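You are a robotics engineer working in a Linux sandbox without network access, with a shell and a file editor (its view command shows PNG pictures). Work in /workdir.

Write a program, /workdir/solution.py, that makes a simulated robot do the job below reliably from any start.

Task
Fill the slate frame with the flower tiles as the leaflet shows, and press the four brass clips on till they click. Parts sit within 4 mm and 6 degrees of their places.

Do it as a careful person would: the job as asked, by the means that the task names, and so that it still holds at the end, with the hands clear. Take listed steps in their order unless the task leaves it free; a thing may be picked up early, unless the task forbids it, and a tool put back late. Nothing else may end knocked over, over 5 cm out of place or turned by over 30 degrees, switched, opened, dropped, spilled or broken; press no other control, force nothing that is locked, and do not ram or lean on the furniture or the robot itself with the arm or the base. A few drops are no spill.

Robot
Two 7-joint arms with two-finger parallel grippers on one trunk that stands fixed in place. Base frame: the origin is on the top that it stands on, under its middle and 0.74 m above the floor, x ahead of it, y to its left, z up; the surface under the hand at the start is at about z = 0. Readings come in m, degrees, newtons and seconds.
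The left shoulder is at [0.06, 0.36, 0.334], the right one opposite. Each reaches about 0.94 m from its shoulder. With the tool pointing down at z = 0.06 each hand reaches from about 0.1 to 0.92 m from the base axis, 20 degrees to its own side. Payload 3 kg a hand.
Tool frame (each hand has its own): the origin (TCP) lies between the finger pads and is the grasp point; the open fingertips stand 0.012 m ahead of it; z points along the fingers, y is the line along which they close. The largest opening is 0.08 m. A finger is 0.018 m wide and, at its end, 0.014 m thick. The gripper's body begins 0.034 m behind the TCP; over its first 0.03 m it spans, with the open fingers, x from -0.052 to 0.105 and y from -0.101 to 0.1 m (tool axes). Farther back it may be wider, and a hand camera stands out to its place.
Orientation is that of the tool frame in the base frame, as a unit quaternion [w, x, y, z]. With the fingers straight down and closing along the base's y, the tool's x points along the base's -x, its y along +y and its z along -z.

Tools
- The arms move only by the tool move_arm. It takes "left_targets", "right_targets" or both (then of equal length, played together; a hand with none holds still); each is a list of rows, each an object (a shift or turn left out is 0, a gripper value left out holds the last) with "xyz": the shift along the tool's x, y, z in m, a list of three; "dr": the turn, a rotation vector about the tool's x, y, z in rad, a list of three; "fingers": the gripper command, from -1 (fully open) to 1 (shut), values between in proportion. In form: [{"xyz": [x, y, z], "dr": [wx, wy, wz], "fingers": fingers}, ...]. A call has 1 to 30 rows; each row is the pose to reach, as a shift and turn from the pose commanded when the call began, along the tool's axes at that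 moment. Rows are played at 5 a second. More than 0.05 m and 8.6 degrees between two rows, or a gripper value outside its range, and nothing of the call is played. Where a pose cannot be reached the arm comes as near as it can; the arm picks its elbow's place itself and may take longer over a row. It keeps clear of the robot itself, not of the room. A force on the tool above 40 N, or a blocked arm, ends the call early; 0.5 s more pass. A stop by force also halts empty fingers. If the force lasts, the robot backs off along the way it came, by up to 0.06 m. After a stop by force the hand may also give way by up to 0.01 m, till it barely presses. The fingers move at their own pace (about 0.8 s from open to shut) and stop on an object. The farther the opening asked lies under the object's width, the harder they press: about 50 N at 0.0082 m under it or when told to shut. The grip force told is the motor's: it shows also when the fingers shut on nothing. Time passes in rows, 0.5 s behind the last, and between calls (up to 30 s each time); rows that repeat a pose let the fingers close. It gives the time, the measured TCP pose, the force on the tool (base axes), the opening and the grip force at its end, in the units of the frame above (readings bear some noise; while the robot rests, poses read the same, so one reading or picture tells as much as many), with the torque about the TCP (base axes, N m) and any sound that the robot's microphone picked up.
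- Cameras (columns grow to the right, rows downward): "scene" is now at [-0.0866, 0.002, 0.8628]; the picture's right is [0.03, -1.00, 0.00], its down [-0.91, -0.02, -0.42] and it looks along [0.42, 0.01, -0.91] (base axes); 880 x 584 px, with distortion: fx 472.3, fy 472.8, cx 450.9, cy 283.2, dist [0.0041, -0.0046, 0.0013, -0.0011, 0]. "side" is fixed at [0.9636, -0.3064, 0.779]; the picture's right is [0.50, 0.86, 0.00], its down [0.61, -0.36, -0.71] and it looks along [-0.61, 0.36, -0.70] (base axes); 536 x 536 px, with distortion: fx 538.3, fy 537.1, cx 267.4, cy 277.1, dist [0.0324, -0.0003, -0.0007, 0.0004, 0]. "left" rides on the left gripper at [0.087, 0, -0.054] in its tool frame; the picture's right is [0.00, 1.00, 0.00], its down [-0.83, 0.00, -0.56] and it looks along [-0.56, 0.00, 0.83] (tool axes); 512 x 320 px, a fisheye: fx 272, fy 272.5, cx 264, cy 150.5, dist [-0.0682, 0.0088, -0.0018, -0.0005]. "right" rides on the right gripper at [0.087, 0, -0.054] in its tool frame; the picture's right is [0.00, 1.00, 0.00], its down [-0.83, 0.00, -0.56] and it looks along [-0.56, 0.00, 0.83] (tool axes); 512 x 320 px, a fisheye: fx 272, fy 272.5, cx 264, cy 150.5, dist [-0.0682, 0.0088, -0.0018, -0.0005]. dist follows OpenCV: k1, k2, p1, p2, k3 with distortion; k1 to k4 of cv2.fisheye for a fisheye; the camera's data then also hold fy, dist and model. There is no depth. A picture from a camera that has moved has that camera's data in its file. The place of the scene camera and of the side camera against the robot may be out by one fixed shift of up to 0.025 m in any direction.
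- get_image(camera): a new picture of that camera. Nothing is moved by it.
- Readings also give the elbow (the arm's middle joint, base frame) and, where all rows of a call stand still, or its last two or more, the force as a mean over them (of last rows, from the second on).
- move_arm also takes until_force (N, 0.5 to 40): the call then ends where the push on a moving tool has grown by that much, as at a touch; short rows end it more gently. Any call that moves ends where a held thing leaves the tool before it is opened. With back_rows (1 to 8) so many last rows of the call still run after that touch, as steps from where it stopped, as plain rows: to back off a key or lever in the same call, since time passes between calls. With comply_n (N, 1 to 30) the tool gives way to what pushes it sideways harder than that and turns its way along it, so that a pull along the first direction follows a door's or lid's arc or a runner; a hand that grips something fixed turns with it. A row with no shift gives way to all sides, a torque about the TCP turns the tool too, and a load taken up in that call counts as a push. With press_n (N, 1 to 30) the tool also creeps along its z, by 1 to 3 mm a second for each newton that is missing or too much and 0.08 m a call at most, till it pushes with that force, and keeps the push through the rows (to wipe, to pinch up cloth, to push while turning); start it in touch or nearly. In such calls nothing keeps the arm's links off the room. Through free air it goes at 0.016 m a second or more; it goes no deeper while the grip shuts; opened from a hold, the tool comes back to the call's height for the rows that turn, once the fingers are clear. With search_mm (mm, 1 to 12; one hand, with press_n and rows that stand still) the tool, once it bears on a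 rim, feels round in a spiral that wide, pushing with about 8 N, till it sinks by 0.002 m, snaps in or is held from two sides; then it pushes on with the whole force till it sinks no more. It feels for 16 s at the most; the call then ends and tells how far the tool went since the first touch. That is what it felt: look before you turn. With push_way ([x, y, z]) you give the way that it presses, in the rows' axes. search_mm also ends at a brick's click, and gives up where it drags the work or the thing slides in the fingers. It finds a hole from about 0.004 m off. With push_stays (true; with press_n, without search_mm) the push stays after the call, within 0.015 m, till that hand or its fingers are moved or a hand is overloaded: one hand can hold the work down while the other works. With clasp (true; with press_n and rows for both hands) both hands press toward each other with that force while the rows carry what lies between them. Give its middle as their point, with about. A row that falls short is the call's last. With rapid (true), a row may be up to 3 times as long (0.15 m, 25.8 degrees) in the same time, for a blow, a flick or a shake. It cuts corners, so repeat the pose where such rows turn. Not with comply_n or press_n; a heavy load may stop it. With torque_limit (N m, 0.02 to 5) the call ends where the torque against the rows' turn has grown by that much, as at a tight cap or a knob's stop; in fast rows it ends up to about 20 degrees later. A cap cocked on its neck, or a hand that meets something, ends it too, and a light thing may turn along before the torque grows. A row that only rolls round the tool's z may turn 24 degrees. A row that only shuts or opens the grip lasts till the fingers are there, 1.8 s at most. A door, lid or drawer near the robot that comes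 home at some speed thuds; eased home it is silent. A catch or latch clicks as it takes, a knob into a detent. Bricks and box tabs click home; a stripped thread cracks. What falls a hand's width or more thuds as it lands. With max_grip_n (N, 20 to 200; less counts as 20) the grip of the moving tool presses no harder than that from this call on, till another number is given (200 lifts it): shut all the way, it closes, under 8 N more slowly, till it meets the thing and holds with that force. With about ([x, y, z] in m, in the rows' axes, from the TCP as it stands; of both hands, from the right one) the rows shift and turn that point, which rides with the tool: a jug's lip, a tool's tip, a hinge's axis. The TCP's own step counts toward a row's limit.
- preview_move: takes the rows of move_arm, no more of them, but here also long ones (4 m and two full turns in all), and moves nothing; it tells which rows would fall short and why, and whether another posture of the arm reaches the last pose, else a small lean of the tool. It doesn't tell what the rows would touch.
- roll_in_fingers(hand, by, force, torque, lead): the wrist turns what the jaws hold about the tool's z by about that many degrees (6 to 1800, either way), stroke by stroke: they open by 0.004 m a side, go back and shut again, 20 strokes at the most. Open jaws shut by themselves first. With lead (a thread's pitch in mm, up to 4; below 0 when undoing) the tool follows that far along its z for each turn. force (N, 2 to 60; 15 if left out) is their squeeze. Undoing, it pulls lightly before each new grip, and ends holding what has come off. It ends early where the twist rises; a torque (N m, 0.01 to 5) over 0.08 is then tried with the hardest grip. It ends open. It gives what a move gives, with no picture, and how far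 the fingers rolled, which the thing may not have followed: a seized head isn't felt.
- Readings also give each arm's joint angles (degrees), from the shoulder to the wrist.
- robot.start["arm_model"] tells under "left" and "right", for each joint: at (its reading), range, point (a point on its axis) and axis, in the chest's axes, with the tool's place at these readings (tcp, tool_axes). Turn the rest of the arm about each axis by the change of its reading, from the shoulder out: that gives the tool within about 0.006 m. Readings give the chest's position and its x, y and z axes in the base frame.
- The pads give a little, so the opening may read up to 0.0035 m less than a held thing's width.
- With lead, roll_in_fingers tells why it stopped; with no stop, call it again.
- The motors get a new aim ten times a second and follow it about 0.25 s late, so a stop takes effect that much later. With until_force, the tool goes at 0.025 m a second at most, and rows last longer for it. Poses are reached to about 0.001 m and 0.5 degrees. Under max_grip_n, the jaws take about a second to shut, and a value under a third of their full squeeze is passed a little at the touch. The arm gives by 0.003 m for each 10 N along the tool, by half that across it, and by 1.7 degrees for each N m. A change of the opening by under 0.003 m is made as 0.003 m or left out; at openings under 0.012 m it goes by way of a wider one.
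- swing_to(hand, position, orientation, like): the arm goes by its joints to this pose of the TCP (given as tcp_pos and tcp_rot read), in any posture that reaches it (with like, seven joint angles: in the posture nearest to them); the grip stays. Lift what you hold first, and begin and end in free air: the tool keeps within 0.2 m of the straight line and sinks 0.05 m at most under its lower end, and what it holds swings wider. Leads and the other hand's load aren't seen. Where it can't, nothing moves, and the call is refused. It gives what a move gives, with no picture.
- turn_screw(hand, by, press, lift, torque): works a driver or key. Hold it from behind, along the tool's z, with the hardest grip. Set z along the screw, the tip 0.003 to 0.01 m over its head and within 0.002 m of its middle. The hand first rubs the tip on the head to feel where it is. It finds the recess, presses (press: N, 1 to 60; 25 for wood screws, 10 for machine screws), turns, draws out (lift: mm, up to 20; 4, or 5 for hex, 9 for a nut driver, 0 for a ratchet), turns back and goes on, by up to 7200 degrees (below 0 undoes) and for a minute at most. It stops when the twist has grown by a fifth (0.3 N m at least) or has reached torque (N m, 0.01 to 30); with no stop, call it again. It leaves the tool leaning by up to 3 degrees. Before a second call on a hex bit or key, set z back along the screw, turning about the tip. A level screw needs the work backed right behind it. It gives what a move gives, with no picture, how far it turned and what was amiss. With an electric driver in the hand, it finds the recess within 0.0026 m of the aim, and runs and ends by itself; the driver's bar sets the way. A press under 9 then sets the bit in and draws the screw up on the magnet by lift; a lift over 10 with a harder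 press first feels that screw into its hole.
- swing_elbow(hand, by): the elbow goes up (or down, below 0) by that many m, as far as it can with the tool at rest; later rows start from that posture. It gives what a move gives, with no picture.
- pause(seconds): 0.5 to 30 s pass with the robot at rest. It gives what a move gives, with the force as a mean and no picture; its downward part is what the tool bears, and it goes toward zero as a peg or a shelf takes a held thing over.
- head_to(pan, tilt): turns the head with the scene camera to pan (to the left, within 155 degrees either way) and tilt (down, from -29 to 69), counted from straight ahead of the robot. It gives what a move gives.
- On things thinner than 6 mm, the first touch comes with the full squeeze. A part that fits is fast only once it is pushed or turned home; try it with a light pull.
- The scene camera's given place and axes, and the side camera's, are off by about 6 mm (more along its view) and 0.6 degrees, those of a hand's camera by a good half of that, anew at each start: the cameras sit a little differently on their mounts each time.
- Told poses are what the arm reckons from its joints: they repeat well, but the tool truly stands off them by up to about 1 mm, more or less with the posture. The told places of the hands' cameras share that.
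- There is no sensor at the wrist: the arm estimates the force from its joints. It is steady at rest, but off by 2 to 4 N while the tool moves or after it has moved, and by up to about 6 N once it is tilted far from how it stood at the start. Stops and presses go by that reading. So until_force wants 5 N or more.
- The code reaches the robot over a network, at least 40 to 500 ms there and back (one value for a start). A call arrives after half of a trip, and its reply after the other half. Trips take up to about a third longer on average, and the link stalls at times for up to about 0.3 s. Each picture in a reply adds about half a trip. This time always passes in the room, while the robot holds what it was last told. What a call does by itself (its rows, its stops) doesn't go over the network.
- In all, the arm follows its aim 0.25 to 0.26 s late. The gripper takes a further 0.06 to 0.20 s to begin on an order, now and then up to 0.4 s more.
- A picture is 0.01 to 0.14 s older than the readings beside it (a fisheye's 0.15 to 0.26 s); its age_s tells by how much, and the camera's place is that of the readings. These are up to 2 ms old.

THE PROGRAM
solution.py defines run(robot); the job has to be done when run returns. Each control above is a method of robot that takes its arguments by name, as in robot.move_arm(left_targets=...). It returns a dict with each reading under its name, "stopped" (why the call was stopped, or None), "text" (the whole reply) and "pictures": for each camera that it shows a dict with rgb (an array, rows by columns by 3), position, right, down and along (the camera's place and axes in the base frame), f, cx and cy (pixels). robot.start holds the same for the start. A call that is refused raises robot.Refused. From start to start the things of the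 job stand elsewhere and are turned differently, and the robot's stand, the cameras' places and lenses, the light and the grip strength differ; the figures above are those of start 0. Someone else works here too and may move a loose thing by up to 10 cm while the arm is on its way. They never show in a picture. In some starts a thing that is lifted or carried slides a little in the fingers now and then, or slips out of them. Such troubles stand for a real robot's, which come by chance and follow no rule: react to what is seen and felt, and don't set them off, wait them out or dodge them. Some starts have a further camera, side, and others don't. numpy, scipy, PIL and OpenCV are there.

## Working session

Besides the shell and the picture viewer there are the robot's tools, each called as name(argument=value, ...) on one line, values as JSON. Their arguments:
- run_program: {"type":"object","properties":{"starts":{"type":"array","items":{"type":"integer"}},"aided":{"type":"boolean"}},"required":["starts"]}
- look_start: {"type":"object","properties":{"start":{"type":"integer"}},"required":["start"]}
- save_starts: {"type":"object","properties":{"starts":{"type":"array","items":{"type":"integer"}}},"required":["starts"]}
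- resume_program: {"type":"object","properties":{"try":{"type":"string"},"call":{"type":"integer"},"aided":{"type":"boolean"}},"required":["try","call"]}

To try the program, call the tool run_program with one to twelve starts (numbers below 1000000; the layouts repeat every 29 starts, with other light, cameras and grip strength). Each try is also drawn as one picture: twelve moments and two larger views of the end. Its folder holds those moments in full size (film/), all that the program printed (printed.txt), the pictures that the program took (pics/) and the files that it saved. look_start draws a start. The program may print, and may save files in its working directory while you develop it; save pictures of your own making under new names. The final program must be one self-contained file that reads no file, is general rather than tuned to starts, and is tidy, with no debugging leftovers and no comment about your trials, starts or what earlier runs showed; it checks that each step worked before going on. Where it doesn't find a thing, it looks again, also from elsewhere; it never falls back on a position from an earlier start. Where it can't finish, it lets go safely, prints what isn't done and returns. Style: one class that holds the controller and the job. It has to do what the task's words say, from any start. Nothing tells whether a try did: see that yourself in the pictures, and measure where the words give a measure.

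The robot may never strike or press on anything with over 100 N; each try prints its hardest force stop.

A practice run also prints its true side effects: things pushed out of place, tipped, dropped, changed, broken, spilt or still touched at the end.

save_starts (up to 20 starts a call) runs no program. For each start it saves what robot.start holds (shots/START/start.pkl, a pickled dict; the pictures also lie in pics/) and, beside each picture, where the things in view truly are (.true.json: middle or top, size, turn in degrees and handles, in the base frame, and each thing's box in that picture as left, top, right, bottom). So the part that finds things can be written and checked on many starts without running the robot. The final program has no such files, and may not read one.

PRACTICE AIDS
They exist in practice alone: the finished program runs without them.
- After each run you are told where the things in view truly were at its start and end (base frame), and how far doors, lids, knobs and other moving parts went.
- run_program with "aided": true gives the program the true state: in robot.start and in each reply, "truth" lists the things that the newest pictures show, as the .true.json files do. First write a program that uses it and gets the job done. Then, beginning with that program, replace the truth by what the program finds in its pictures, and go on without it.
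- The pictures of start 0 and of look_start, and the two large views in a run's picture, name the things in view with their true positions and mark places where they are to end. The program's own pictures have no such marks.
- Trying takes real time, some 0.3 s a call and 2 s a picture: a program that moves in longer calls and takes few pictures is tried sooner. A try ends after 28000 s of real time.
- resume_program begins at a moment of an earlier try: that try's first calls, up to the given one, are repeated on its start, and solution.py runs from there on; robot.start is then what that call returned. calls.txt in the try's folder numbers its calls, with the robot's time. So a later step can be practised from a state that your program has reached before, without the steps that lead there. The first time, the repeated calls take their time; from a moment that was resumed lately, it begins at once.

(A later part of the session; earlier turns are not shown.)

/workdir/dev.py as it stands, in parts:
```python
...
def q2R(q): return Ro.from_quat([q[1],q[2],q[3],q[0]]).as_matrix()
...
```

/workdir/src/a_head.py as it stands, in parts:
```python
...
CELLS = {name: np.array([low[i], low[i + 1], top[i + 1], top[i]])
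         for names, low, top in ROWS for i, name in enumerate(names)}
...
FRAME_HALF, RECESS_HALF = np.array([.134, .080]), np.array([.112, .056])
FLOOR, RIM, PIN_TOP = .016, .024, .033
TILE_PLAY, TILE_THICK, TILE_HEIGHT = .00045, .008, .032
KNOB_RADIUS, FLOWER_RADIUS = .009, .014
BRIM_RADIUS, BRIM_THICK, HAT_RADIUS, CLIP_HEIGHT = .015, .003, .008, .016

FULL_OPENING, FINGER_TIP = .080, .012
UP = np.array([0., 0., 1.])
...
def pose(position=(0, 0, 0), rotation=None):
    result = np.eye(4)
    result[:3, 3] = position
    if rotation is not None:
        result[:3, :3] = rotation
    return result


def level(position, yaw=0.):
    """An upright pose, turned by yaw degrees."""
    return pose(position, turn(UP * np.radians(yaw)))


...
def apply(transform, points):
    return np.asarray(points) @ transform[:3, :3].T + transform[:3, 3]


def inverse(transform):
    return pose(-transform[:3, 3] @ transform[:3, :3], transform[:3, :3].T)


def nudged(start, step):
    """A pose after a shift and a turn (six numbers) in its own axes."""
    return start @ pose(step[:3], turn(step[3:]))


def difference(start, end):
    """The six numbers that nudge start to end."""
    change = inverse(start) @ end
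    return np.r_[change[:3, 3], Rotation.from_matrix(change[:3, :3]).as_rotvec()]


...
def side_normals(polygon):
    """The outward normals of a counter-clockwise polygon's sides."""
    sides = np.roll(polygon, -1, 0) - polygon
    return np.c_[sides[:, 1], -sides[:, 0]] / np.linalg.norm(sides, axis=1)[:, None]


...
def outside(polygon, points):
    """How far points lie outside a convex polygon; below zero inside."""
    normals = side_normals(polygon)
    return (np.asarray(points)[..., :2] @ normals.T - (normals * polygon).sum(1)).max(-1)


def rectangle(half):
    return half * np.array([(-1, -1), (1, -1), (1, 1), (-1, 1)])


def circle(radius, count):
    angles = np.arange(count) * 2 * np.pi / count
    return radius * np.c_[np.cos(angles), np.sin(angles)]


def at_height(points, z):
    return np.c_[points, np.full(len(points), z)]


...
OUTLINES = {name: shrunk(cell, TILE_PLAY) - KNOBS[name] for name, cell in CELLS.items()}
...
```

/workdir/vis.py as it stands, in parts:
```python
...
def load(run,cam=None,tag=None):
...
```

View /workdir/start0/pics/000_scene.png

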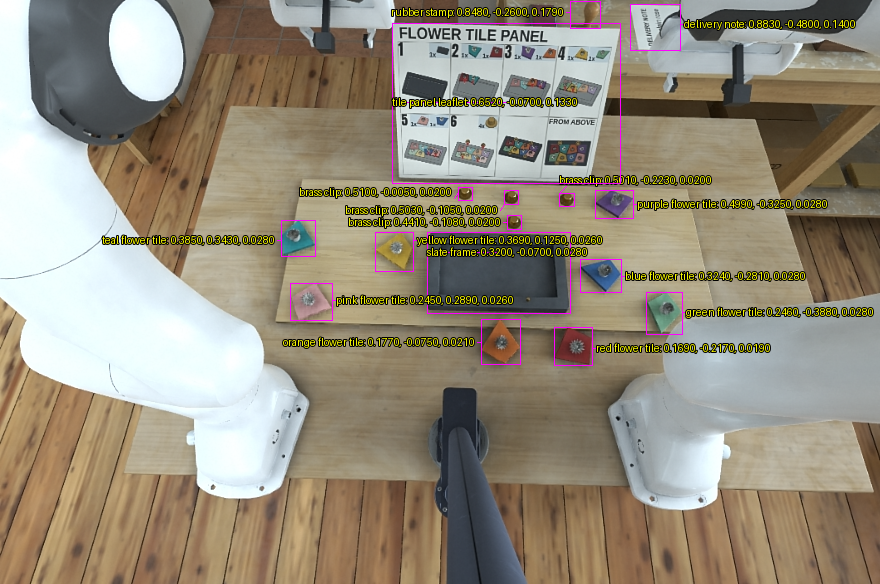

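```bash
cd /workdir && cat t3.py t4.py t6.py && ls v runs/008_start3 runs/008_start3/pics | head -80; python3 -c "
import json
t=json.load(open('shots/0/pics/000_scene.true.json'))
print(json.dumps(t)[:2500])"
```

```text
from vis import *; import sys,pickle
from scipy.optimize import least_squares
def model(g):
    # list of (A,B,outward,kind)
    a,b,h,ia,ib,ih=g; E=[]
    for sx in(-1,1):
        E+=[([sx*a,-b+.008],[sx*a,b-.008],[sx,0,0],'o'),([-a+.008,sx*b],[a-.008,sx*b],[0,sx,0],'o'),([sx*ia,-ib+.004],[sx*ia,ib-.004],[sx,0,0],'i'),([-ia+.004,sx*ib],[ia-.004,sx*ib],[0,sx,0],'i')]
    return E
def pts(g,e,z,n=40):
    A,B,O,k=model(g)[e]; t=np.linspace(0,1,n)[:,None]
    return np.c_[np.array(A)*(1-t)+np.array(B)*t,np.full(n,(0,g[2],g[5])[z])]
def calib(run,cam,free,show=False):
    V=load(run,cam,['frame']); T=[t for t in V[0].truth if 'slate' in t['name']][0]
    x=np.r_[np.zeros(10),T['centre'][:2],.012,0,0,np.radians(T['yaw']),.134,.08,.024,.113,.057,.024]
    sg=np.r_[[.004]*3,[.008]*3,(.02,4,4,.01) if free else [1e-7]*4,[.01]*3,.02,.02,.05,[1e-7]*6]; x[16:]=[.1337,.0797,.024,.113,.057,.024]; x0=x.copy()
    for W in (14,8,4,2.5,2.5):
        M=[]; R=rot(np.r_[x[13:15],0])@rot(np.r_[0,0,x[15]])
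        for iv,v in enumerate(V):
            v.fix(x[:10]); c=(v.p-x[10:13])@R
            for e,(A,B,O,k) in enumerate(model(x[16:])):
                out=(c[:2]-A)@O[:2]
                if k=='i' and (out<.02 or W>5): continue
                z=2 if k=='i' else 0 if out>0 else 1
                if z==0 and out<.02: continue
                P=pts(x[16:],e,z); t=np.r_[np.array(B)-A,0]
                uv,n,s=edges(v,x[10:13]+P@R.T,R@t/np.linalg.norm(t),R@O,W,want=[.7,.3,0] if k=='o' else [.3,.3,.3])
                ok=s>(12 if k=='o' else 4)
                if ok.any(): M.append((iv,e,z,ok,uv[ok],n[ok]))
        def res(x,split=False):
            R=rot(np.r_[x[13:15],0])@rot(np.r_[0,0,x[15]]); r=[]
            for v in V: v.fix(x[:10])
            for iv,e,z,ok,uv,n in M: r.append(((V[iv].project(x[10:13]+pts(x[16:],e,z)[ok]@R.T)-uv)*n).sum(1))
            return r if split else np.concatenate(r+[(x-x0)/sg*.5])
        x=least_squares(res,x,x_scale=sg,loss='cauchy',f_scale=max(.5,W/5),max_nfev=15).x
    r=res(x,True); np.set_printoptions(precision=2,suppress=True,linewidth=200)
    print(run,cam,'cam',x[:3]*1e3,np.degrees(x[3:6]),x[6:10]*[100,1,1,100],'frame',(x[10:13]-x0[10:13])*1e3,np.degrees(x[13:16]-x0[13:16]),'geo',x[16:]*1e3,'mad %.2f'%np.median(np.abs(np.concatenate(r))),'within %.2f'%np.median(np.concatenate([np.abs(a-np.median(a)) for a in r])))
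    if show:
        I=[]
        for iv in (0,4,7,10):
            v=V[iv]; im=cv2.resize(v.rgb[:,:,::-1],None,fx=1.5,fy=1.5); im[cv2.resize(v.mask,None,fx=1.5,fy=1.5)>0,2]=150
            for (jv,e,z,ok,uv,n),a in zip(M,r):
                if jv==iv:
                    for p,q,b in zip(uv,n,a): p=(p+.5)*1.5-.5; cv2.line(im,tuple(np.rint(p).astype(int)),tuple(np.rint(p+q*b*20).astype(int)),(0,255,0),1)
            I.append(im)
        cv2.imwrite('v/a.png',np.vstack([np.hstack(I[:2]),np.hstack(I[2:])]))
    return x
if __name__=='__main__':
  C={}
  for run in('008_start3','008_start7','007_start26','007_start7'):
    for cam in('right','left'):
        C[run,cam]=calib(run,cam,0,run=='008_start3' and cam=='right')

  pickle.dump(C,open('cal.pkl','wb'))
from vis import *; import pickle
from scipy.optimize import least_squares
np.set_printoptions(precision=2,suppress=True,linewidth=200)
C=pickle.load(open('cal.pkl','rb'))
TOP=[(-112,56),(-60,56),(9.5,56),(52,56),(112,56)]; MID=[(-112,-9),(-47.5,8),(-3,-8),(63.5,7),(112,-2)]; BOT=[(-112,-56),(-61,-56),(12,-56),(51.5,-56),(112,-56)]
CELL={}
for i,n in enumerate(['red','teal','orange','purple']): CELL[n]=np.array([MID[i],MID[i+1],TOP[i+1],TOP[i]])/1e3
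for i,n in enumerate(['green','yellow','blue','pink']): CELL[n]=np.array([BOT[i],BOT[i+1],MID[i+1],MID[i]])/1e3
def inset(P,g):
    d=np.roll(P,-1,0)-P; n=np.c_[d[:,1],-d[:,0]]; n/=np.linalg.norm(n,axis=1)[:,None]; c=(n*P).sum(1)-g
    return np.array([np.linalg.solve(n[[i-1,i]],c[[i-1,i]]) for i in range(4)])
def fit(run,cam,name,show=None):
    V=load(run,cam,[name])
    if len(V)<4: return
    T=[t for t in V[0].truth if name in t['name']][0]
    for v in V: v.fix(C[run,cam][:10])
    P0=inset(CELL[name],.001); mid=(P0.min(0)+P0.max(0))/2
    R=rot(np.r_[0,0,np.radians(T['yaw'])]); o=np.r_[T['centre'][:2],0.012 if T['centre'][2]>.02 else 0]
    x=np.r_[(P0-mid).ravel(),0,.008,np.zeros(3*len(V))]; x0=x.copy(); sg=np.r_[[.003]*8,.002,.0005,[.0002]*3*len(V)]
    t=np.linspace(.1,.9,25)[:,None]
    def pts(x,iv,e,top):
        Q=x[:8].reshape(4,2); return o+x[10+3*iv:13+3*iv]+np.c_[Q[e]*(1-t)+Q[(e+1)%4]*t,np.full(25,x[8]+top*x[9])]@R.T
    for W in(8,5,3,2,2):
        M=[];Q=x[:8].reshape(4,2)
        for iv,v in enumerate(V):
            c=(v.p-o)@R
            for e in range(4):
                d=np.r_[Q[(e+1)%4]-Q[e],0]; d/=np.linalg.norm(d); O=np.r_[d[1],-d[0],0]
                out=(c[:2]-Q[e])@O[:2]; top=out<0
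                if abs(out)<.012: continue
                uv,n,s=edges(v,pts(x,iv,e,top),R@d,R@O,W,img=v.feat*np.float32([1,1,.3]))
                ok=s>.05
                if ok.sum()>3:M.append((iv,e,top,ok,uv[ok],n[ok]))
        def res(x,sp=0):
            r=[((V[iv].project(pts(x,iv,e,top)[ok])-uv)*n).sum(1) for iv,e,top,ok,uv,n in M]
            return r if sp else np.concatenate(r+[(x-x0)/sg*.7])
        x=least_squares(res,x,x_scale=sg,loss='cauchy',f_scale=max(.4,W/5),max_nfev=12).x
    r=res(x,1); Q=x[:8].reshape(4,2)
    print(run,cam,name,(Q+mid).ravel()*1e3,'z',x[8:10]*1e3,'size',np.ptp(Q,axis=0)*1e3,T['size'][:2],'mad %.2f'%np.median(np.abs(np.concatenate(r))))
    # knob picture: mean over views on planes
    X,Y=np.meshgrid(np.arange(-200,200)/5e3,-np.arange(-200,200)/5e3)
    im=np.mean([v.sample(v.rgb,v.project(o+x[10+3*iv:13+3*iv]+np.dstack([X,Y,0*X+x[8]+x[9]])@R.T),cv2.INTER_CUBIC) for iv,v in enumerate(V)],0)
    return Q+mid,x,im.astype('u1'),V,o,R,mid
if __name__=='__main__':
  out={}
  for name in CELL:
    for run,cam in C:
        f=fit(run,cam,name)
        if f: out.setdefault(name,[]).append(f)
  pickle.dump({k:[(f[0],f[1],f[4],f[5],f[6]) for f in v] for k,v in out.items()},open('tiles.pkl','wb'))
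  I=[v[0][2][:,:,::-1] for v in out.values()]
  cv2.imwrite('v/a.png',np.vstack([np.hstack(I[:4]),np.hstack(I[4:])]))
from vis import *; import pickle
C=pickle.load(open('cal.pkl','rb'))
I=[]
run,cam='007_start26','left'
def rect(v,o,R,X,Y,z): return v.sample(v.rgb,v.project(o+np.dstack([X,Y,0*X+z])@R.T),cv2.INTER_CUBIC)
rows=[]
for run,cam in(('008_start7','right'),('008_start3','left')):
    x=C[run,cam]; V=load(run,cam,['frame']); R=rot(np.r_[x[13:15],0])@rot(np.r_[0,0,x[15]])
    for v in V:v.fix(x[:10])
    X,Y=np.meshgrid(np.arange(-100,100)/1e4,-np.arange(-100,100)/1e4)
    I=[]
    for z in(.024,.033):
      for a,b in((-56,64),(56,64),(-56,-64),(56,-64)):
        ims=[]
        for v in V:
            u=np.rint(v.project(x[10:13]+R@[a/1e3,b/1e3,z])).astype(int)
            if 0<u[0]<512 and 0<u[1]<320 and not v.mask[u[1],u[0]]: ims.append(rect(v,x[10:13],R,X+a/1e3,Y+b/1e3,z))
        im=np.clip(np.mean(ims,0)*1.5,0,255).astype('u1'); cv2.circle(im,(100,100),30,(0,255,0),1); I.append(im)
    rows.append(np.hstack(I))
# clip
I=[]
run,cam='008_start3','right'; V=load(run,cam,['clip']); x=C[run,cam]
for v in V:v.fix(x[:10])
for k in (0,2,4):
    v=V[k]; o=np.array([.44,-.016,.012]); u=v.project(o+[0,0,.006]).astype(int)-50
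    im=cv2.resize(v.rgb[u[1]:u[1]+100,u[0]:u[0]+100],None,fx=4,fy=4,interpolation=cv2.INTER_CUBIC)
    t=np.linspace(0,2*np.pi,40)
    for r,z in((.015,0),(.015,.002),(.008,.016)):
        for p in v.project(o+np.c_[r*np.cos(t),r*np.sin(t),0*t+z]): cv2.circle(im,tuple(np.rint((p-u+.5)*4-.5).astype(int)),1,(0,0,255),-1)
    I.append(im)
I.append(np.zeros((400,400,3),'u1'))
rows.append(np.hstack(I))
# floor texture
I=[]
for run,cam in(('008_start7','right'),('008_start3','right')):
    x=C[run,cam]; V=load(run,cam,['frame']); R=rot(np.r_[x[13:15],0])@rot(np.r_[0,0,x[15]])
    X,Y=np.meshgrid(np.arange(-400,400)/3.6e3,-np.arange(-200,200)/3.6e3); A=[]
    for v in V[:7]:
        v.fix(x[:10]); g=np.log(rect(v,x[10:13],R,X,Y,.016).mean(2)+1.); A.append(cv2.GaussianBlur(g,(0,0),3)-cv2.GaussianBlur(g,(0,0),25))
    I.append(np.repeat(np.clip(128+np.median(A,0)*4000,0,255).astype('u1')[...,None],3,2))
rows.append(np.hstack(I))
cv2.imwrite('v/a.png',np.vstack(rows)[:,:,::-1])
runs/008_start3:
calls.txt
film
film.png
log.pkl
pics
printed.txt
solution.py

runs/008_start3/pics:
000_left.json
000_left.png
000_right.json
000_right.png
000_scene.json
000_scene.png
000_side.json
000_side.png
008_right.json
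008_right.png
011_right.json
011_right.png
013_right.json
013_right.png
016_right.json
016_right.png
018_right.json
018_right.png
020_right.json
020_right.png
023_right.json
023_right.png
025_right.json
025_right.png
027_right.json
027_right.png
030_right.json
030_right.png
032_right.json
032_right.png
034_right.json
034_right.png
037_right.json
037_right.png
039_right.json
039_right.png
041_right.json
041_right.png
044_right.json
044_right.png
046_right.json
046_right.png
048_right.json
048_right.png
051_right.json
051_right.png
053_right.json
053_right.png
055_right.json
055_right.png
058_right.json
058_right.png
060_right.json
060_right.png
062_right.json
062_right.png
066_right.json
066_right.png
068_right.json
068_right.png
070_right.json
070_right.png
073_right.json
073_right.png
075_right.json
075_right.png
079_right.json
079_right.png
081_right.json
081_right.png
{"time_s": 0.0, "things": [{"name": "slate frame", "centre": [0.32, -0.07, 0.028], "size": [0.268, 0.16, 0.033], "yaw": -90.0, "tilt": 0, "foot_top_z": [0.012, 0.045], "box": [427, 232, 570, 313]}, {"name": "green flower tile", "centre": [0.246, -0.388, 0.028], "size": [0.062, 0.063, 0.032], "yaw": 119.0, "tilt": 0, "foot_top_z": [0.012, 0.044], "box": [646, 292, 682, 334]}, {"name": "yellow flower tile", "centre": [0.369, 0.125, 0.026], "size": [0.074, 0.063, 0.029], "yaw": -125.0, "tilt": 0, "foot_top_z": [0.012, 0.041], "box": [375, 232, 413, 271]}, {"name": "blue flower tile", "centre": [0.324, -0.281, 0.028], "size": [0.068, 0.062, 0.032], "yaw": 29.0, "tilt": 0, "foot_top_z": [0.012, 0.044], "box": [580, 259, 621, 292]}, {"name": "pink flower tile", "centre": [0.245, 0.289, 0.026], "size": [0.062, 0.062, 0.029], "yaw": 37.0, "tilt": 0, "foot_top_z": [0.012, 0.041], "box": [290, 283, 332, 320]}, {"name":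 "red flower tile", "centre": [0.169, -0.217, 0.019], "size": [0.062, 0.064, 0.029], "yaw": -114.0, "tilt": 12, "foot_top_z": [-0.004, 0.041], "box": [554, 327, 592, 365]}, {"name": "teal flower tile", "centre": [0.385, 0.343, 0.028], "size": [0.07, 0.063, 0.032], "yaw": -144.0, "tilt": 0, "foot_top_z": [0.012, 0.044], "box": [281, 220, 315, 256]}, {"name": "orange flower tile", "centre": [0.177, -0.075, 0.021], "size": [0.068, 0.063, 0.029], "yaw": 137.0, "tilt": 10, "foot_top_z": [-0.002, 0.043], "box": [481, 319, 520, 364]}, {"name": "purple flower tile", "centre": [0.499, -0.325, 0.028], "size": [0.061, 0.057, 0.032], "yaw": 143.0, "tilt": 0, "foot_top_z": [0.012, 0.044], "box": [595, 190, 633, 218]}, {"name": "brass clip", "centre": [0.441, -0.108, 0.02], "size": [0.03, 0.03, 0.016], "yaw": -125.0, "tilt": 0, "foot_top_z": [0.012, 0.028], "box": [507, 215, 521, 229]}, {"name": "brass clip", "centre": [0.51, -0.005, 0.02], "size": [0.03, 0.03, 0.016], "yaw": -92.0, "tilt": 0, "foot_top_z": [0.012, 0.028], "box": [458, 187, 472, 200]}, {"name": "brass clip", "centre": [0.501, -0.223, 0.02], "size": [0.03, 0.03, 0.016], "yaw": 124.0, "tilt": 0, "foot_top_z": [0.012, 0.028], "box": [559, 193, 574, 206]}, {"name": "brass clip", "centre": [0.503, -0.105, 0.02], "size": [0.03, 0.03, 0.016], "yaw": -64.0, "tilt": 0, "foot_top_z": [0.012, 0.028], "box": [504, 190, 518, 204]}, {"name": "tile panel leaflet", "centre": [0.652, -0.07, 0.133], "size": [0.42, 0.193, 0.265], "yaw": -90.0, "tilt": 0, "foot_top_z": [0.0, 0.265], "box": [392, 23, 620, 183]}, {"name"
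```

```bash
cd /workdir && python3 -c "
import cv2,numpy as np
from vis import *
V=load('008_start3','right')
print([v.tag for v in V])
I=[V[i].rgb[:,:,::-1] for i in (0,4,12,14,20,28)]
cv2.imwrite('v/a.png',np.vstack([np.hstack(I[:3]),np.hstack(I[3:])]))
import pickle
s=pickle.load(open('shots/0/start.pkl','rb'))
print(s['arm_model']['right'])
"
```

```text
['frame', 'frame', 'frame', 'frame', 'frame', 'frame', 'frame', 'frame', 'frame', 'frame', 'frame', 'frame', 'orange', 'orange', 'orange', 'orange', 'orange', 'orange', 'purple', 'purple', 'purple', 'purple', 'purple', 'purple', 'clip', 'clip', 'clip', 'clip', 'clip', 'leaf', 'leaf', 'leaf']
{'at': [-1.65, -12.31, 0.03, 136.47, 0.02, 55.83, -1.63], 'range': [[-164.0, 164.0], [-99.0, 99.0], [-164.0, 164.0], [6.0, 174.0], [-164.0, 164.0], [-33.0, 179.0], [-209.0, 119.0]], 'point': [[0.06, -0.36, 0.0], [0.06, -0.36, 0.0], [-0.0073, -0.3581, 0.3088], [0.0732, -0.3603, 0.3264], [0.4372, -0.3707, 0.179], [0.4372, -0.3707, 0.179], [0.5251, -0.3732, 0.072]], 'axis': [[0.0, 0.0, 1.0], [0.0288, 0.9996, 0.0], [-0.2131, 0.0061, 0.977], [0.0283, 0.9996, -0.0001], [0.8271, -0.0235, -0.5615], [0.0285, 0.9996, 0.0002], [0.0001, 0.0002, -1.0]], 'slides': [False, False, False, False, False, False, False], 'tcp': [0.5252, -0.3732, -0.028], 'tool_axes': [[-1.0, 0.0001, -0.0001], [0.0001, 1.0, 0.0002], [0.0001, 0.0002, -1.0]]}
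```

View /workdir/v/a.png

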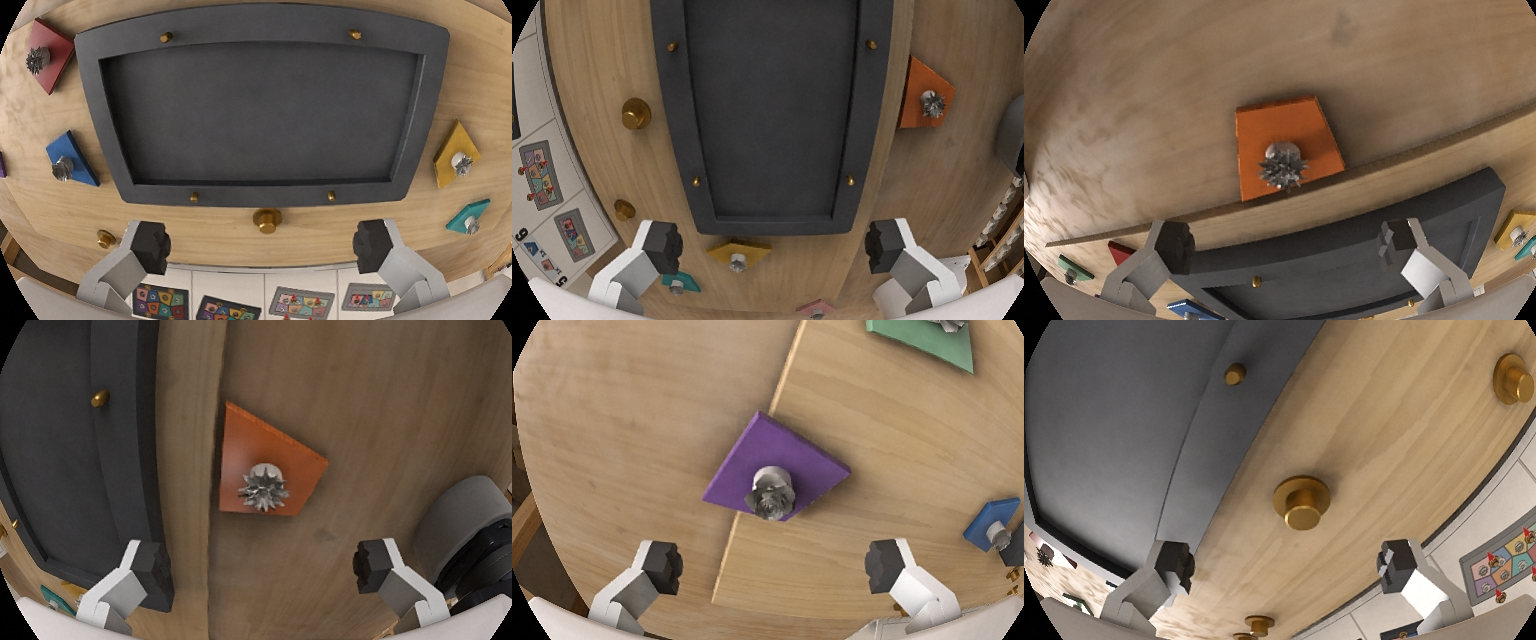

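```bash
cd /workdir && python3 -c "
import pickle,numpy as np,json
L=pickle.load(open('runs/008_start3/log.pkl','rb'))
l=L[3]
print({k:v for k,v in l['pic'].items() if k!='rgb'})
print({k:v for k,v in l['st'].items() if k.startswith('right') or k=='text'})
for s in range(29):
    t=json.load(open(f'shots/{s}/pics/000_scene.true.json'))['things']
    f=[x for x in t if 'slate' in x['name']][0]
    b=[x for x in t if 'board' in x['name'] or 'mat' in x['name']]
    print(s,f['centre'],f['yaw'],f['tilt'],[(x['name'],x['centre'][:2],x['yaw']) for x in b])
"; sed -n 1,12p runs/008_start3/calls.txt | cut -c1-250
```

```text
{'position': array([ 0.2506, -0.0894,  0.169 ]), 'right': array([-0.7083,  0.706 ,  0.0018]), 'down': array([0.4626, 0.4623, 0.7565]), 'along': array([ 0.5332,  0.5366, -0.6539]), 'f': 272.0, 'cx': 264.0, 'cy': 150.5, 'fy': 272.5, 'dist': array([-0.0682,  0.0088, -0.0018, -0.0005]), 'model': 'fisheye', 'age_s': 0.187}
{'text': 'time_s: 18.4\nleft_tcp_pos: [0.3299, 0.6603, 0.3002]\nleft_tcp_rot: [-0.001, -0.408, 0.913, -0.001]\nleft_contact_force: [-3.1, -2.1, -1.5]\nleft_torque: [0.25, -0.41, 0.06]\nleft_grip_width: 0.08\nleft_grasp_force: 0.0\nleft_joint angles: [-46.6, -22.9, -1.4, 147.5, -0.5, 55.5, 0.5]\nleft_elbow: [0.026, 0.3271, 0.657]\nright_tcp_pos: [0.3197, -0.0205, 0.1402]\nright_tcp_rot: [0.12, -0.38, 0.916, 0.051]\nright_contact_force: [0.2, -0.3, -0.3]\nright_torque: [0.07, -0.02, -0.02]\nright_grip_width: 0.08\nright_grasp_force: 0.2\nright_joint angles: [50.6, -0.2, -0.2, 160.0, -14.0, 5.3, 19.1]\nright_elbow: [0.112, -0.2972, 0.65]\nchest position: [-0.0, -0.0002, 0.334]\nchest axes: [[1.0, 0.0, 0.0], [0.0, 1.0, 0.0], [0.0, 0.0, 1.0]]\nhead pan, tilt: [-1.0, 64.8]', 'right_tcp_pos': [0.3197, -0.0205, 0.1402], 'right_tcp_rot': [0.12, -0.38,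 0.916, 0.051], 'right_contact_force': [0.2, -0.3, -0.3], 'right_torque': [0.07, -0.02, -0.02], 'right_grip_width': 0.08, 'right_grasp_force': 0.2, 'right_joint angles': [50.6, -0.2, -0.2, 160.0, -14.0, 5.3, 19.1], 'right_elbow': [0.112, -0.2972, 0.65], "right joints allow a turn about the tool's z of": [110.0, -230.0]}
0 [0.32, -0.07, 0.028] -90.0 0 []
1 [0.271, -0.121, 0.027] -178.0 1 []
2 [0.32, -0.07, 0.028] -90.0 0 [('panel ware board', [0.375, -0.07], -90.0)]
3 [0.32, -0.02, 0.028] -90.0 0 [('panel ware board', [0.375, -0.02], -90.0)]
4 [0.307, -0.082, 0.028] -90.0 0 []
5 [0.302, -0.068, 0.028] -92.0 0 [('panel ware board', [0.357, -0.069], -92.0)]
6 [0.296, -0.16, 0.027] -180.0 1 [('panel ware board', [0.375, -0.17], -90.0)]
7 [0.311, 0.117, 0.028] -91.0 0 []
8 [0.263, -0.201, 0.027] 167.0 1 [('panel ware board', [0.375, -0.17], -90.0)]
9 [0.314, -0.077, 0.028] -90.0 0 [('panel ware board', [0.369, -0.078], -90.0)]
10 [0.229, -0.145, 0.027] 174.0 1 []
11 [0.32, -0.07, 0.028] -90.0 0 []
12 [0.32, -0.12, 0.028] -90.0 0 [('panel ware board', [0.375, -0.12], -90.0)]
13 [0.222, 0.02, 0.027] -178.0 1 [('panel ware board', [0.348, 0.011], -88.0)]
14 [0.242, -0.167, 0.027] 167.0 1 [('panel ware board', [0.365, -0.141], -90.0)]
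15 [0.32, -0.12, 0.028] -90.0 0 [('panel ware board', [0.375, -0.12], -90.0)]
16 [0.32, -0.07, 0.028] -90.0 0 []
17 [0.32, -0.07, 0.028] -90.0 0 []
18 [0.32, -0.12, 0.028] -90.0 0 [('panel ware board', [0.375, -0.12], -90.0)]
19 [0.32, -0.12, 0.028] -90.0 0 [('panel ware board', [0.375, -0.12], -90.0)]
20 [0.32, -0.07, 0.028] -90.0 0 []
21 [0.21, -0.138, 0.027] 3.0 1 [('panel ware board', [0.356, -0.155], -91.0)]
22 [0.24, -0.15, 0.028] 119.0 0 [('panel ware board', [0.375, -0.17], -90.0)]
23 [0.32, 0.03, 0.028] -90.0 0 [('panel ware board', [0.375, 0.03], -90.0)]
24 [0.206, -0.07, 0.026] -87.0 8 [('panel ware board', [0.375, -0.07], -90.0)]
25 [0.268, -0.016, 0.027] -176.0 1 [('panel ware board', [0.368, -0.055], -90.0)]
26 [0.32, -0.07, 0.028] -90.0 0 [('panel ware board', [0.375, -0.07], -90.0)]
27 [0.32, -0.17, 0.028] -90.0 0 [('panel ware board', [0.375, -0.17], -90.0)]
28 [0.32, -0.07, 0.028] -90.0 0 [('panel ware board', [0.375, -0.07], -90.0)]
1 1.3 s move_arm
2 4.0 s swing_to
3 4.8 s move_arm
4 7.2 s swing_to
5 9.6 s swing_to
6 11.6 s swing_to
7 11.7 s get_image
8 13.1 s swing_to
9 13.1 s get_image
10 15.6 s swing_to
11 15.7 s get_image
12 18.4 s swing_to
```

```bash
cd /workdir && cat > src/b_vision.py <<'EOF'


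# ---------------------------------------------------------------------------------- pictures

def camera_pose(picture):
    left, _, right = np.linalg.svd(np.array([picture[key] for key in ("right", "down", "along")]).T)
    return pose(picture["position"], left @ right)


def make_view(picture, told_mount, mount_error, opening):
    """A hand camera's picture with its corrected pose and a mask of what the gripper covers."""
    told = camera_pose(picture)
    rgb = picture["rgb"].astype(np.float32)
    view = SimpleNamespace(
        rgb=rgb, logs=np.log(rgb + 12), told=told, camera=nudged(told, mount_error),
        tool=told @ inverse(told_mount), focal=np.array([picture["f"], picture["fy"]]),
        centre=np.array([picture["cx"], picture["cy"]]), lens=np.r_[picture["dist"][::-1], 1.])
    view.covered = gripper_mask(view, opening)
    return view


def project(view, points, camera=None):
    """The pixels at which the fisheye shows points."""
    camera = view.camera if camera is None else camera
    local = (points - camera[:3, 3]) @ camera[:3, :3]
    radius = np.hypot(local[..., 0], local[..., 1]) + 1e-12
    angle = np.minimum(np.arctan2(radius, local[..., 2]), 1.5)
    scale = angle * np.polyval(view.lens, angle ** 2) / radius
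    return local[..., :2] * scale[..., None] * view.focal + view.centre


def sample(image, pixels, method=cv2.INTER_LINEAR, beyond=0):
    pixels = pixels.astype(np.float32)
    return cv2.remap(image, pixels[..., 0], pixels[..., 1], method, borderValue=beyond)


def is_covered(view, pixels):
    found = sample(view.covered, pixels.reshape(-1, 1, 2) if pixels.ndim < 3 else pixels,
                   cv2.INTER_NEAREST, beyond=1)
    return found.reshape(pixels.shape[:-1]) > 0


def gripper_mask(view, opening, margin=.003):
    mask = np.zeros(view.rgb.shape[:2], np.uint8)
    for side in (-1, 1):
        for back, front, half, thick in ((-.008, FINGER_TIP, .009, .014), (-.034, -.008, .011, .028)):
            block = [(x, side * (opening / 2 + y), z) for x in (-half - margin, half + margin)
                     for y in np.linspace(-margin, thick + margin, 4)
                     for z in np.linspace(back - margin, front + margin, 4)]
            pixels = project(view, apply(view.tool, block)).astype(np.int32)
            cv2.fillConvexPoly(mask, cv2.convexHull(pixels), 1)
    across = np.linspace(-.11, .11, 21)
    body = [(.022, y, -.031) for y in across] + [(.022, y, -.08) for y in across[::-1]]
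    cv2.fillPoly(mask, [project(view, apply(view.tool, body)).astype(np.int32)], 1)
    rows, columns = np.indices(mask.shape)
    mask[np.hypot(*((np.dstack([columns, rows]) - view.centre) / view.focal).T).T > .97] = 1
    mask[:3] = mask[-3:] = mask[:, :3] = mask[:, -3:] = 1
    return mask


def chroma(logs):
    return np.stack([logs[..., 0] - logs[..., 1], logs[..., 1] - logs[..., 2]], -1)


# ---------------------------------------------------------------------------------- exact poses

def contour(name, eye):
    """Points on a part's edges as seen from eye, their outward normals, and which lie in a recess."""
    section, count = SECTIONS.get(name, SECTIONS["tile"])
    corners, normals = OUTLINES[name], side_normals(OUTLINES[name])
    ahead = ((eye[:2] - corners) * normals).sum(1)
    bearings = np.arctan2(section[:, 0] - ahead[:, None], eye[2] - section[:, 1])
    outermost = section[bearings.argmax(1)]
    sides = [(corners[i], corners[(i + 1) % len(corners)], normals[i], *outermost[i], False)
             for i in range(len(corners))]
    if name == "frame":
        lips = rectangle(RECESS_HALF + LEAD_IN)
        sides += [(lips[i], lips[(i + 1) % 4], normal, 0., RIM, True)
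                  for i, normal in enumerate(normals) if (lips[i] - eye[:2]) @ normal > .02]
    shares = .07 + .86 * (np.arange(count)[:, None] + .5) / count
    points = [at_height(a + (b - a) * shares + normal * out, z) for a, b, normal, out, z, _ in sides]
    return (np.vstack(points), np.repeat(at_height([side[2] for side in sides], 0.), count, 0),
            np.repeat([side[5] for side in sides], count))


def behind_grip(name, place, points, eye):
    """Which points a tile's knob and flower, or a clip's hat, hide from the eye."""
    points, eye = apply(inverse(place), points), apply(inverse(place), eye)
    hidden = np.zeros(len(points), bool)
    for radius, z in GRIPS.get(name, GRIPS["tile"]):
        share = (z - points[:, 2]) / (eye[2] - points[:, 2])
        crossing = points[:, :2] + share[:, None] * (eye[:2] - points[:, :2])
        hidden |= (share > 0) & (np.linalg.norm(crossing, axis=1) < radius + .0015)
    return hidden


def hidden_by(parts, points, eye):
    """Which points are hidden by other parts, given as pairs of name and pose."""
    hidden = np.zeros(len(points), bool)
    for name, place in parts:
        local, local_eye = apply(inverse(place), points), apply(inverse(place), eye)
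        for z in (0., BRIM_THICK if name == "clip" else TILE_THICK):
            share = (z - local[:, 2]) / (local_eye[2] - local[:, 2])
            crossing = local + share[:, None] * (local_eye - local)
            hidden |= (share > -.001) & (outside(OUTLINES[name], crossing) < .002)
        hidden |= behind_grip(name, place, points, eye)
    return hidden


def edge_contrast(name, profiles, in_recess):
    """How well each place along the colour profiles, which run outward, suits the part's edge."""
    if name == "frame":
        shade = np.log(profiles @ np.float32([.7, .3, 0]) + 12)
        rise = shade[:, 4:] - shade[:, :-4]
        return rise / np.where(in_recess, .06, .18)[:, None]
    tint = chroma(np.log(profiles + 12))
    own = np.median(tint[:, :2].reshape(-1, 2), 0)
    foreign = np.linalg.norm(tint - own, axis=2)
    change = np.linalg.norm(tint[:, 4:] - tint[:, :-4], axis=2)
    return change * (foreign[:, 4:] > foreign[:, :-4]) / .07 / (1 + (foreign[:, :-4] / .4) ** 2)


def find_edges(view, name, place, camera, reach, others):
    """Where the picture shows the part's edges, within reach (pixels) of where they're expected."""
    eye = camera[:3, 3]
    local, normals, in_recess = contour(name, apply(inverse(place), eye))
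    points = apply(place, local)
    pixels = project(view, points, camera)
    seen = ~(is_covered(view, pixels) | behind_grip(name, place, points, eye)
             | hidden_by(others, points, eye) | (in_recess & (reach > 5)))
    if not seen.any():
        return None
    local, normals, in_recess, pixels = local[seen], normals[seen], in_recess[seen], pixels[seen]
    along = project(view, apply(place, local + 1e-4 * np.cross(UP, normals)), camera) - pixels
    along /= np.linalg.norm(along, axis=1)[:, None]
    across = np.c_[-along[:, 1], along[:, 0]]
    offsets = np.arange(-reach - 1.5, reach + 1.6, .5)
    lines = pixels[:, None] + offsets[:, None] * across[:, None]
    profiles = np.maximum(sum(sample(view.rgb, lines + shift * along[:, None], cv2.INTER_CUBIC)
                              for shift in (-1, 0, 1)) / 3, 0)
    contrast, offsets = edge_contrast(name, profiles, in_recess), offsets[2:-2]
    best = 1 + (contrast * np.exp(-.5 * (offsets / reach) ** 2))[:, 1:-1].argmax(1)
    before, peak, after = (contrast[np.arange(len(best)), best + i] for i in (-1, 0, 1))
    shift = offsets[best] + .25 * np.clip((before - after) / np.minimum(before - 2 * peak + after, -1e-6), -1, 1)
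    found = (peak > 1) & (peak >= before) & (peak >= after)
    return SimpleNamespace(view=view, expected=len(found), local=local[found], across=across[found],
                           normals=normals[found], in_recess=in_recess[found],
                           pixels=(pixels + shift[:, None] * across)[found])


def fit(views, name, guess, spread, reaches=(6, 3, 2, 2), others=(), mount_spread=np.zeros(6)):
    """The pose that lays a part's edges on those in the pictures, near guess by about spread.

    With a mount_spread, the camera's place on the hand is fitted along. The result also tells
    which share of the expected edge points was met, and how certain the pose is.
    """
    spread = np.r_[spread, mount_spread]
    free = np.flatnonzero(spread)
    step, edges, support, doubt = np.zeros(12), [], 0., spread

    def misfit(trial):
        place = nudged(guess, trial[:6])
        return np.concatenate([((project(e.view, apply(place, e.local), nudged(e.view.camera, trial[6:]))
                                 - e.pixels) * e.across).sum(1) for e in edges])

    for reach in reaches:
        edges = [find_edges(view, name, nudged(guess, step[:6]), nudged(view.camera, step[6:]), reach, others)
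                 for view in views]
        edges = [e for e in edges if e]
        if sum(len(e.local) for e in edges) < 6:
            support = 0.
            break
        for _ in range(4):
            errors = misfit(step)
            slopes = np.array([misfit(step + 1e-3 * unit) - errors for unit in np.diag(spread)[free]]).T / 1e-3
            weights = 1 / (1 + (errors / max(.4, reach / 5)) ** 2)
            normal = slopes.T @ (slopes * weights[:, None]) + np.eye(len(free))
            step[free] -= spread[free] * np.linalg.solve(
                normal, slopes.T @ (weights * errors) + step[free] / spread[free])
        support = (np.abs(misfit(step)) < 1).sum() / sum(e.expected for e in edges)
        doubt = np.zeros(12)
        doubt[free] = spread[free] * np.sqrt(np.diag(np.linalg.inv(normal)))
    return SimpleNamespace(pose=nudged(guess, step[:6]), mount=step[6:], support=support, doubt=doubt[:6],
                           edges=edges)
EOF
python3 - <<'EOF'
import re
p='/workdir/src/a_head.py'
s=open(p).read()
s=s.replace("FLOOR, RIM, PIN_TOP = .016, .024, .033","FLOOR, RIM, PIN_TOP, LEAD_IN = .016, .024, .033, .001")
s=s.replace("FULL_OPENING, FINGER_TIP","""# The corners of each part's outer wall as (outward, up), and the edge points to take per side.
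SECTIONS = {"frame": (np.array([(0, 0), (0, RIM - .0004), (-.0004, RIM)]), 44),
            "tile": (np.array([(-.0006, 0), (0, .0006), (0, TILE_THICK - .0006), (-.0006, TILE_THICK)]), 24),
            "clip": (np.array([(0, 0), (0, BRIM_THICK)]), 2)}
# Discs as (radius, height) that make up what stands on a part.
GRIPS = {"frame": [],
         "tile": [(KNOB_RADIUS, z) for z in (.008, .012, .016, .020)]
         + [(FLOWER_RADIUS, z) for z in (.023, .027, .031)],
         "clip": [(HAT_RADIUS, z) for z in (.004, .008, .012, CLIP_HEIGHT)]}

FULL_OPENING, FINGER_TIP""")
open(p,'w').write(s)
EOF
cat > build.sh <<'EOF'
#!/bin/sh
cd /workdir && cat src/[a-z]_*.py > core.py && python3 -c "import core"
EOF
chmod +x build.sh && ./build.sh
cat > u1.py <<'EOF'
import pickle,time
from core import *
from dev import q2R
np.set_printoptions(precision=2,suppress=True,linewidth=200)
MOUNT=pose([.087,0,-.054],np.array([[0,1,0],[-.829,0,-.559],[-.559,0,.829]]).T)
def load(run,cam,tag,err):
    V=[]
    for l in pickle.load(open(f'runs/{run}/log.pkl','rb')):
        if l['cam']==cam and l['tag']==tag:
            T=pose(l['st'][cam+'_tcp_pos'],q2R(l['st'][cam+'_tcp_rot']))
            v=make_view(l['pic'],inverse(T)@camera_pose(l['pic']),err,l['st'][cam+'_grip_width']); v.truth=l['truth']; V.append(v)
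    return V
if __name__=='__main__':
  for run in('008_start3','008_start7','007_start26','007_start7'):
    for cam in('right','left'):
        V=load(run,cam,'frame',np.zeros(6)); T=[t for t in V[0].truth if 'slate' in t['name']][0]
        g=level([*T['centre'][:2],.012],T['yaw']); t=time.time()
        f=fit(V,'frame',g,[.01,.01,.01,.02,.02,.05],(14,8,4,2.5,2.5),mount_spread=[.004]*3+[.008]*3)
        print(run,cam,len(V),'frame',difference(g,f.pose)*([1e3]*3+[57.3]*3),'mount',f.mount*([1e3]*3+[57.3]*3),'%.2f %.1fs'%(f.support,time.time()-t))
        for n in CELLS:
            W=load(run,cam,n,f.mount)
            if not W: continue
            T=[t for t in W[0].truth if n in t['name']][0]
            if T['tilt']>1: continue
            mid=(OUTLINES[n].min(0)+OUTLINES[n].max(0))/2
            g=level([*T['centre'][:2],.012 if T['centre'][2]>.02 else 0],T['yaw'])@pose([*-mid,0])
            D=[]
            for v in W:
                r=fit([v],n,g,[.005,.005,.005,.1,.1,.1]); D.append(np.r_[difference(g,r.pose)*([1e3]*3+[57.3]*3),r.support])
            r=fit(W,n,g,[.005,.005,.005,.1,.1,.1])
            print('   ',n,len(W),'joint',difference(g,r.pose)*([1e3]*3+[57.3]*3),'%.2f'%r.support,'single mean',np.mean(D,0),'sd',np.std(D,0))
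EOF
python3 u1.py
```

```text
008_start3 right 12 frame [ 0.34 -0.17 -0.71 -0.01 -0.06  0.27] mount [ 1.26  0.5  -2.45 -0.2   0.18  0.34] 0.58 0.2s
    orange 6 joint [ 0.12 -0.08 -0.17  0.04 -0.15  0.35] 0.52 single mean [-0.55  0.1  -0.91 -1.29  0.32  0.36  0.84] sd [1.2  1.58 2.15 1.12 1.46 0.44 0.04]
    purple 6 joint [ 0.71  0.37 -0.95 -0.17 -0.03  0.21] 0.52 single mean [ 0.96  0.42 -2.19 -0.71  0.27 -0.19  0.9 ] sd [1.65 1.02 0.92 1.06 1.5  0.25 0.06]
008_start3 left 12 frame [ 1.76 -0.21  1.21  0.16 -0.11 -0.08] mount [ 0.82  0.38 -1.46 -0.42  0.26 -0.08] 0.56 0.2s
    red 6 joint [ 0.5   0.43  0.16 -0.36 -1.12 -0.44] 0.59 single mean [ 0.97  1.11 -1.63 -0.32  0.91 -0.64  0.93] sd [2.05 1.1  1.29 0.89 0.85 0.36 0.05]
    teal 6 joint [ 0.54 -0.16  0.26 -1.46 -0.49 -0.31] 0.58 single mean [ 0.71 -0.92 -1.33 -0.67  0.31 -0.21  0.95] sd [1.76 0.89 1.19 0.77 0.98 0.26 0.03]
008_start7 right 12 frame [ 0.06  0.44  0.3  -0.2  -0.17 -0.15] mount [-1.06  2.9   1.97  0.14  0.2   0.32] 0.57 0.2s
    purple 6 joint [-0.04  0.02 -0.24  0.32  0.72 -1.03] 0.53 single mean [-0.15  0.62 -1.44 -0.54 -0.15 -0.87  0.9 ] sd [1.1  1.44 1.18 1.23 0.93 0.38 0.05]
008_start7 left 11 frame [ 0.    0.94  0.78 -0.05 -0.12 -0.03] mount [-2.29  0.93 -7.75  0.11  0.32  0.8 ] 0.62 0.2s
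    green 4 joint [-0.81 -1.11  0.88  0.36  0.94 -0.2 ] 0.57 single mean [-0.65 -0.91 -0.32 -0.96 -0.8  -0.56  0.79] sd [0.64 0.92 0.64 1.   0.96 0.56 0.07]
007_start26 right 12 frame [ 0.44 -0.13 -0.81 -0.09 -0.18 -0.08] mount [-3.93  0.01  3.38 -0.34 -0.04 -0.19] 0.51 0.2s
    orange 4 joint [ 0.8  -0.09 -0.16  5.2   1.5  -0.05] 0.41 single mean [ 0.95 -1.45 -2.15  0.47 -0.23 -0.21  0.79] sd [1.8  1.55 3.32 2.04 1.76 0.51 0.08]
    purple 3 joint [ 0.6   0.11 -0.48 -0.04  2.5  -0.79] 0.69 single mean [ 0.92 -0.51 -2.02 -0.17  0.3  -0.46  0.87] sd [0.45 0.39 0.38 0.96 0.82 0.24 0.03]
    blue 6 joint [ 0.09 -0.49 -1.21  0.06  0.81 -0.17] 0.38 single mean [-0.23 -1.16 -3.43  0.41 -0.39 -0.28  0.92] sd [1.66 1.42 0.59 0.55 0.81 0.32 0.03]
    pink 5 joint [-0.22 -0.58 -1.04  0.25  0.65 -0.56] 0.62 single mean [-0.31 -0.56 -0.55 -0.13  0.09 -0.6   0.85] sd [0.43 0.29 0.23 0.34 0.54 0.09 0.03]
007_start26 left 4 frame [-0.07  0.37 -1.04 -0.03  0.04 -0.07] mount [2.89 2.69 2.23 0.16 0.04 0.12] 0.59 0.1s
    teal 3 joint [ 0.53  0.08 -1.5   3.92  5.07 -1.26] 0.43 single mean [ 2.12  0.4  -4.15 -0.73  0.05 -0.9   0.9 ] sd [1.37 2.41 0.78 1.51 1.45 0.59 0.06]
    yellow 5 joint [ 0.33  0.12 -0.22 -1.07 -1.98 -0.63] 0.43 single mean [-0.24  0.15 -2.53  0.32  0.25 -0.68  0.76] sd [1.76 1.27 1.04 1.44 0.8  0.37 0.09]
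007_start7 right 12 frame [ 0.24  0.48  0.21 -0.08 -0.07 -0.02] mount [-1.84  2.79  2.14  0.15  0.36  0.29] 0.58 0.2s
    blue 6 joint [-0.25  0.07 -0.42  0.24  0.47  0.12] 0.52 single mean [-0.05 -0.08 -2.22  0.68  0.15  0.23  0.91] sd [1.14 2.02 1.27 1.5  1.05 0.39 0.04]
007_start7 left 12 frame [-0.07  0.99 -0.32  0.05 -0.1   0.18] mount [-2.33  0.38 -6.56  0.1   0.39  0.58] 0.60 0.2s
    teal 6 joint [ 1.19 -0.31 -0.65  0.59  0.24  0.4 ] 0.37 single mean [-1.61 -0.68 -2.73 -0.79 -0.08  1.57  0.93] sd [4.17 1.42 2.4  1.49 0.69 1.67 0.02]
```

```bash
cd /workdir && cat > u2.py <<'EOF'
from u1 import *
def draw(v,r,name,Z=5,half=62):
    c=project(v,r.pose[:3,3]).astype(int)-half
    im=cv2.warpAffine(v.rgb.astype('u1'),np.float32([[Z,0,-c[0]*Z+(Z-1)/2],[0,Z,-c[1]*Z+(Z-1)/2]]),(2*half*Z,2*half*Z),flags=cv2.INTER_CUBIC)
    for e in r.edges:
        if e.view is v:
            for p in e.pixels: cv2.circle(im,tuple(np.rint((p-c)*Z+(Z-1)/2).astype(int)),1,(0,255,0),-1)
    return im[:,:,::-1]
if __name__=='__main__':
  I=[]
  for run,cam,n,k in(('008_start3','right','purple',0),('007_start26','right','blue',1),('007_start26','left','yellow',0),('008_start3','left','teal',2),('007_start26','right','pink',2),('008_start3','left','red',2)):
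    V=load(run,cam,'frame',np.zeros(6)); T=[t for t in V[0].truth if 'slate' in t['name']][0]
    g=level([*T['centre'][:2],.012],T['yaw'])
    f=fit(V,'frame',g,[.01,.01,.01,.02,.02,.05],(14,8,4,2.5,2.5),mount_spread=[.004]*3+[.008]*3)
    W=load(run,cam,n,f.mount);T=[t for t in W[0].truth if n in t['name']][0]
    mid=(OUTLINES[n].min(0)+OUTLINES[n].max(0))/2
    g=level([*T['centre'][:2],.012 if T['centre'][2]>.02 else 0],T['yaw'])@pose([*-mid,0])
    r=fit([W[k]],n,g,[.005,.005,.005,.1,.1,.1]); I.append(draw(W[k],r,n,4,70))
  cv2.imwrite('v/a.png',np.vstack([np.hstack(I[:3]),np.hstack(I[3:])]))
EOF
python3 u2.py
```

```text
(no output)
```

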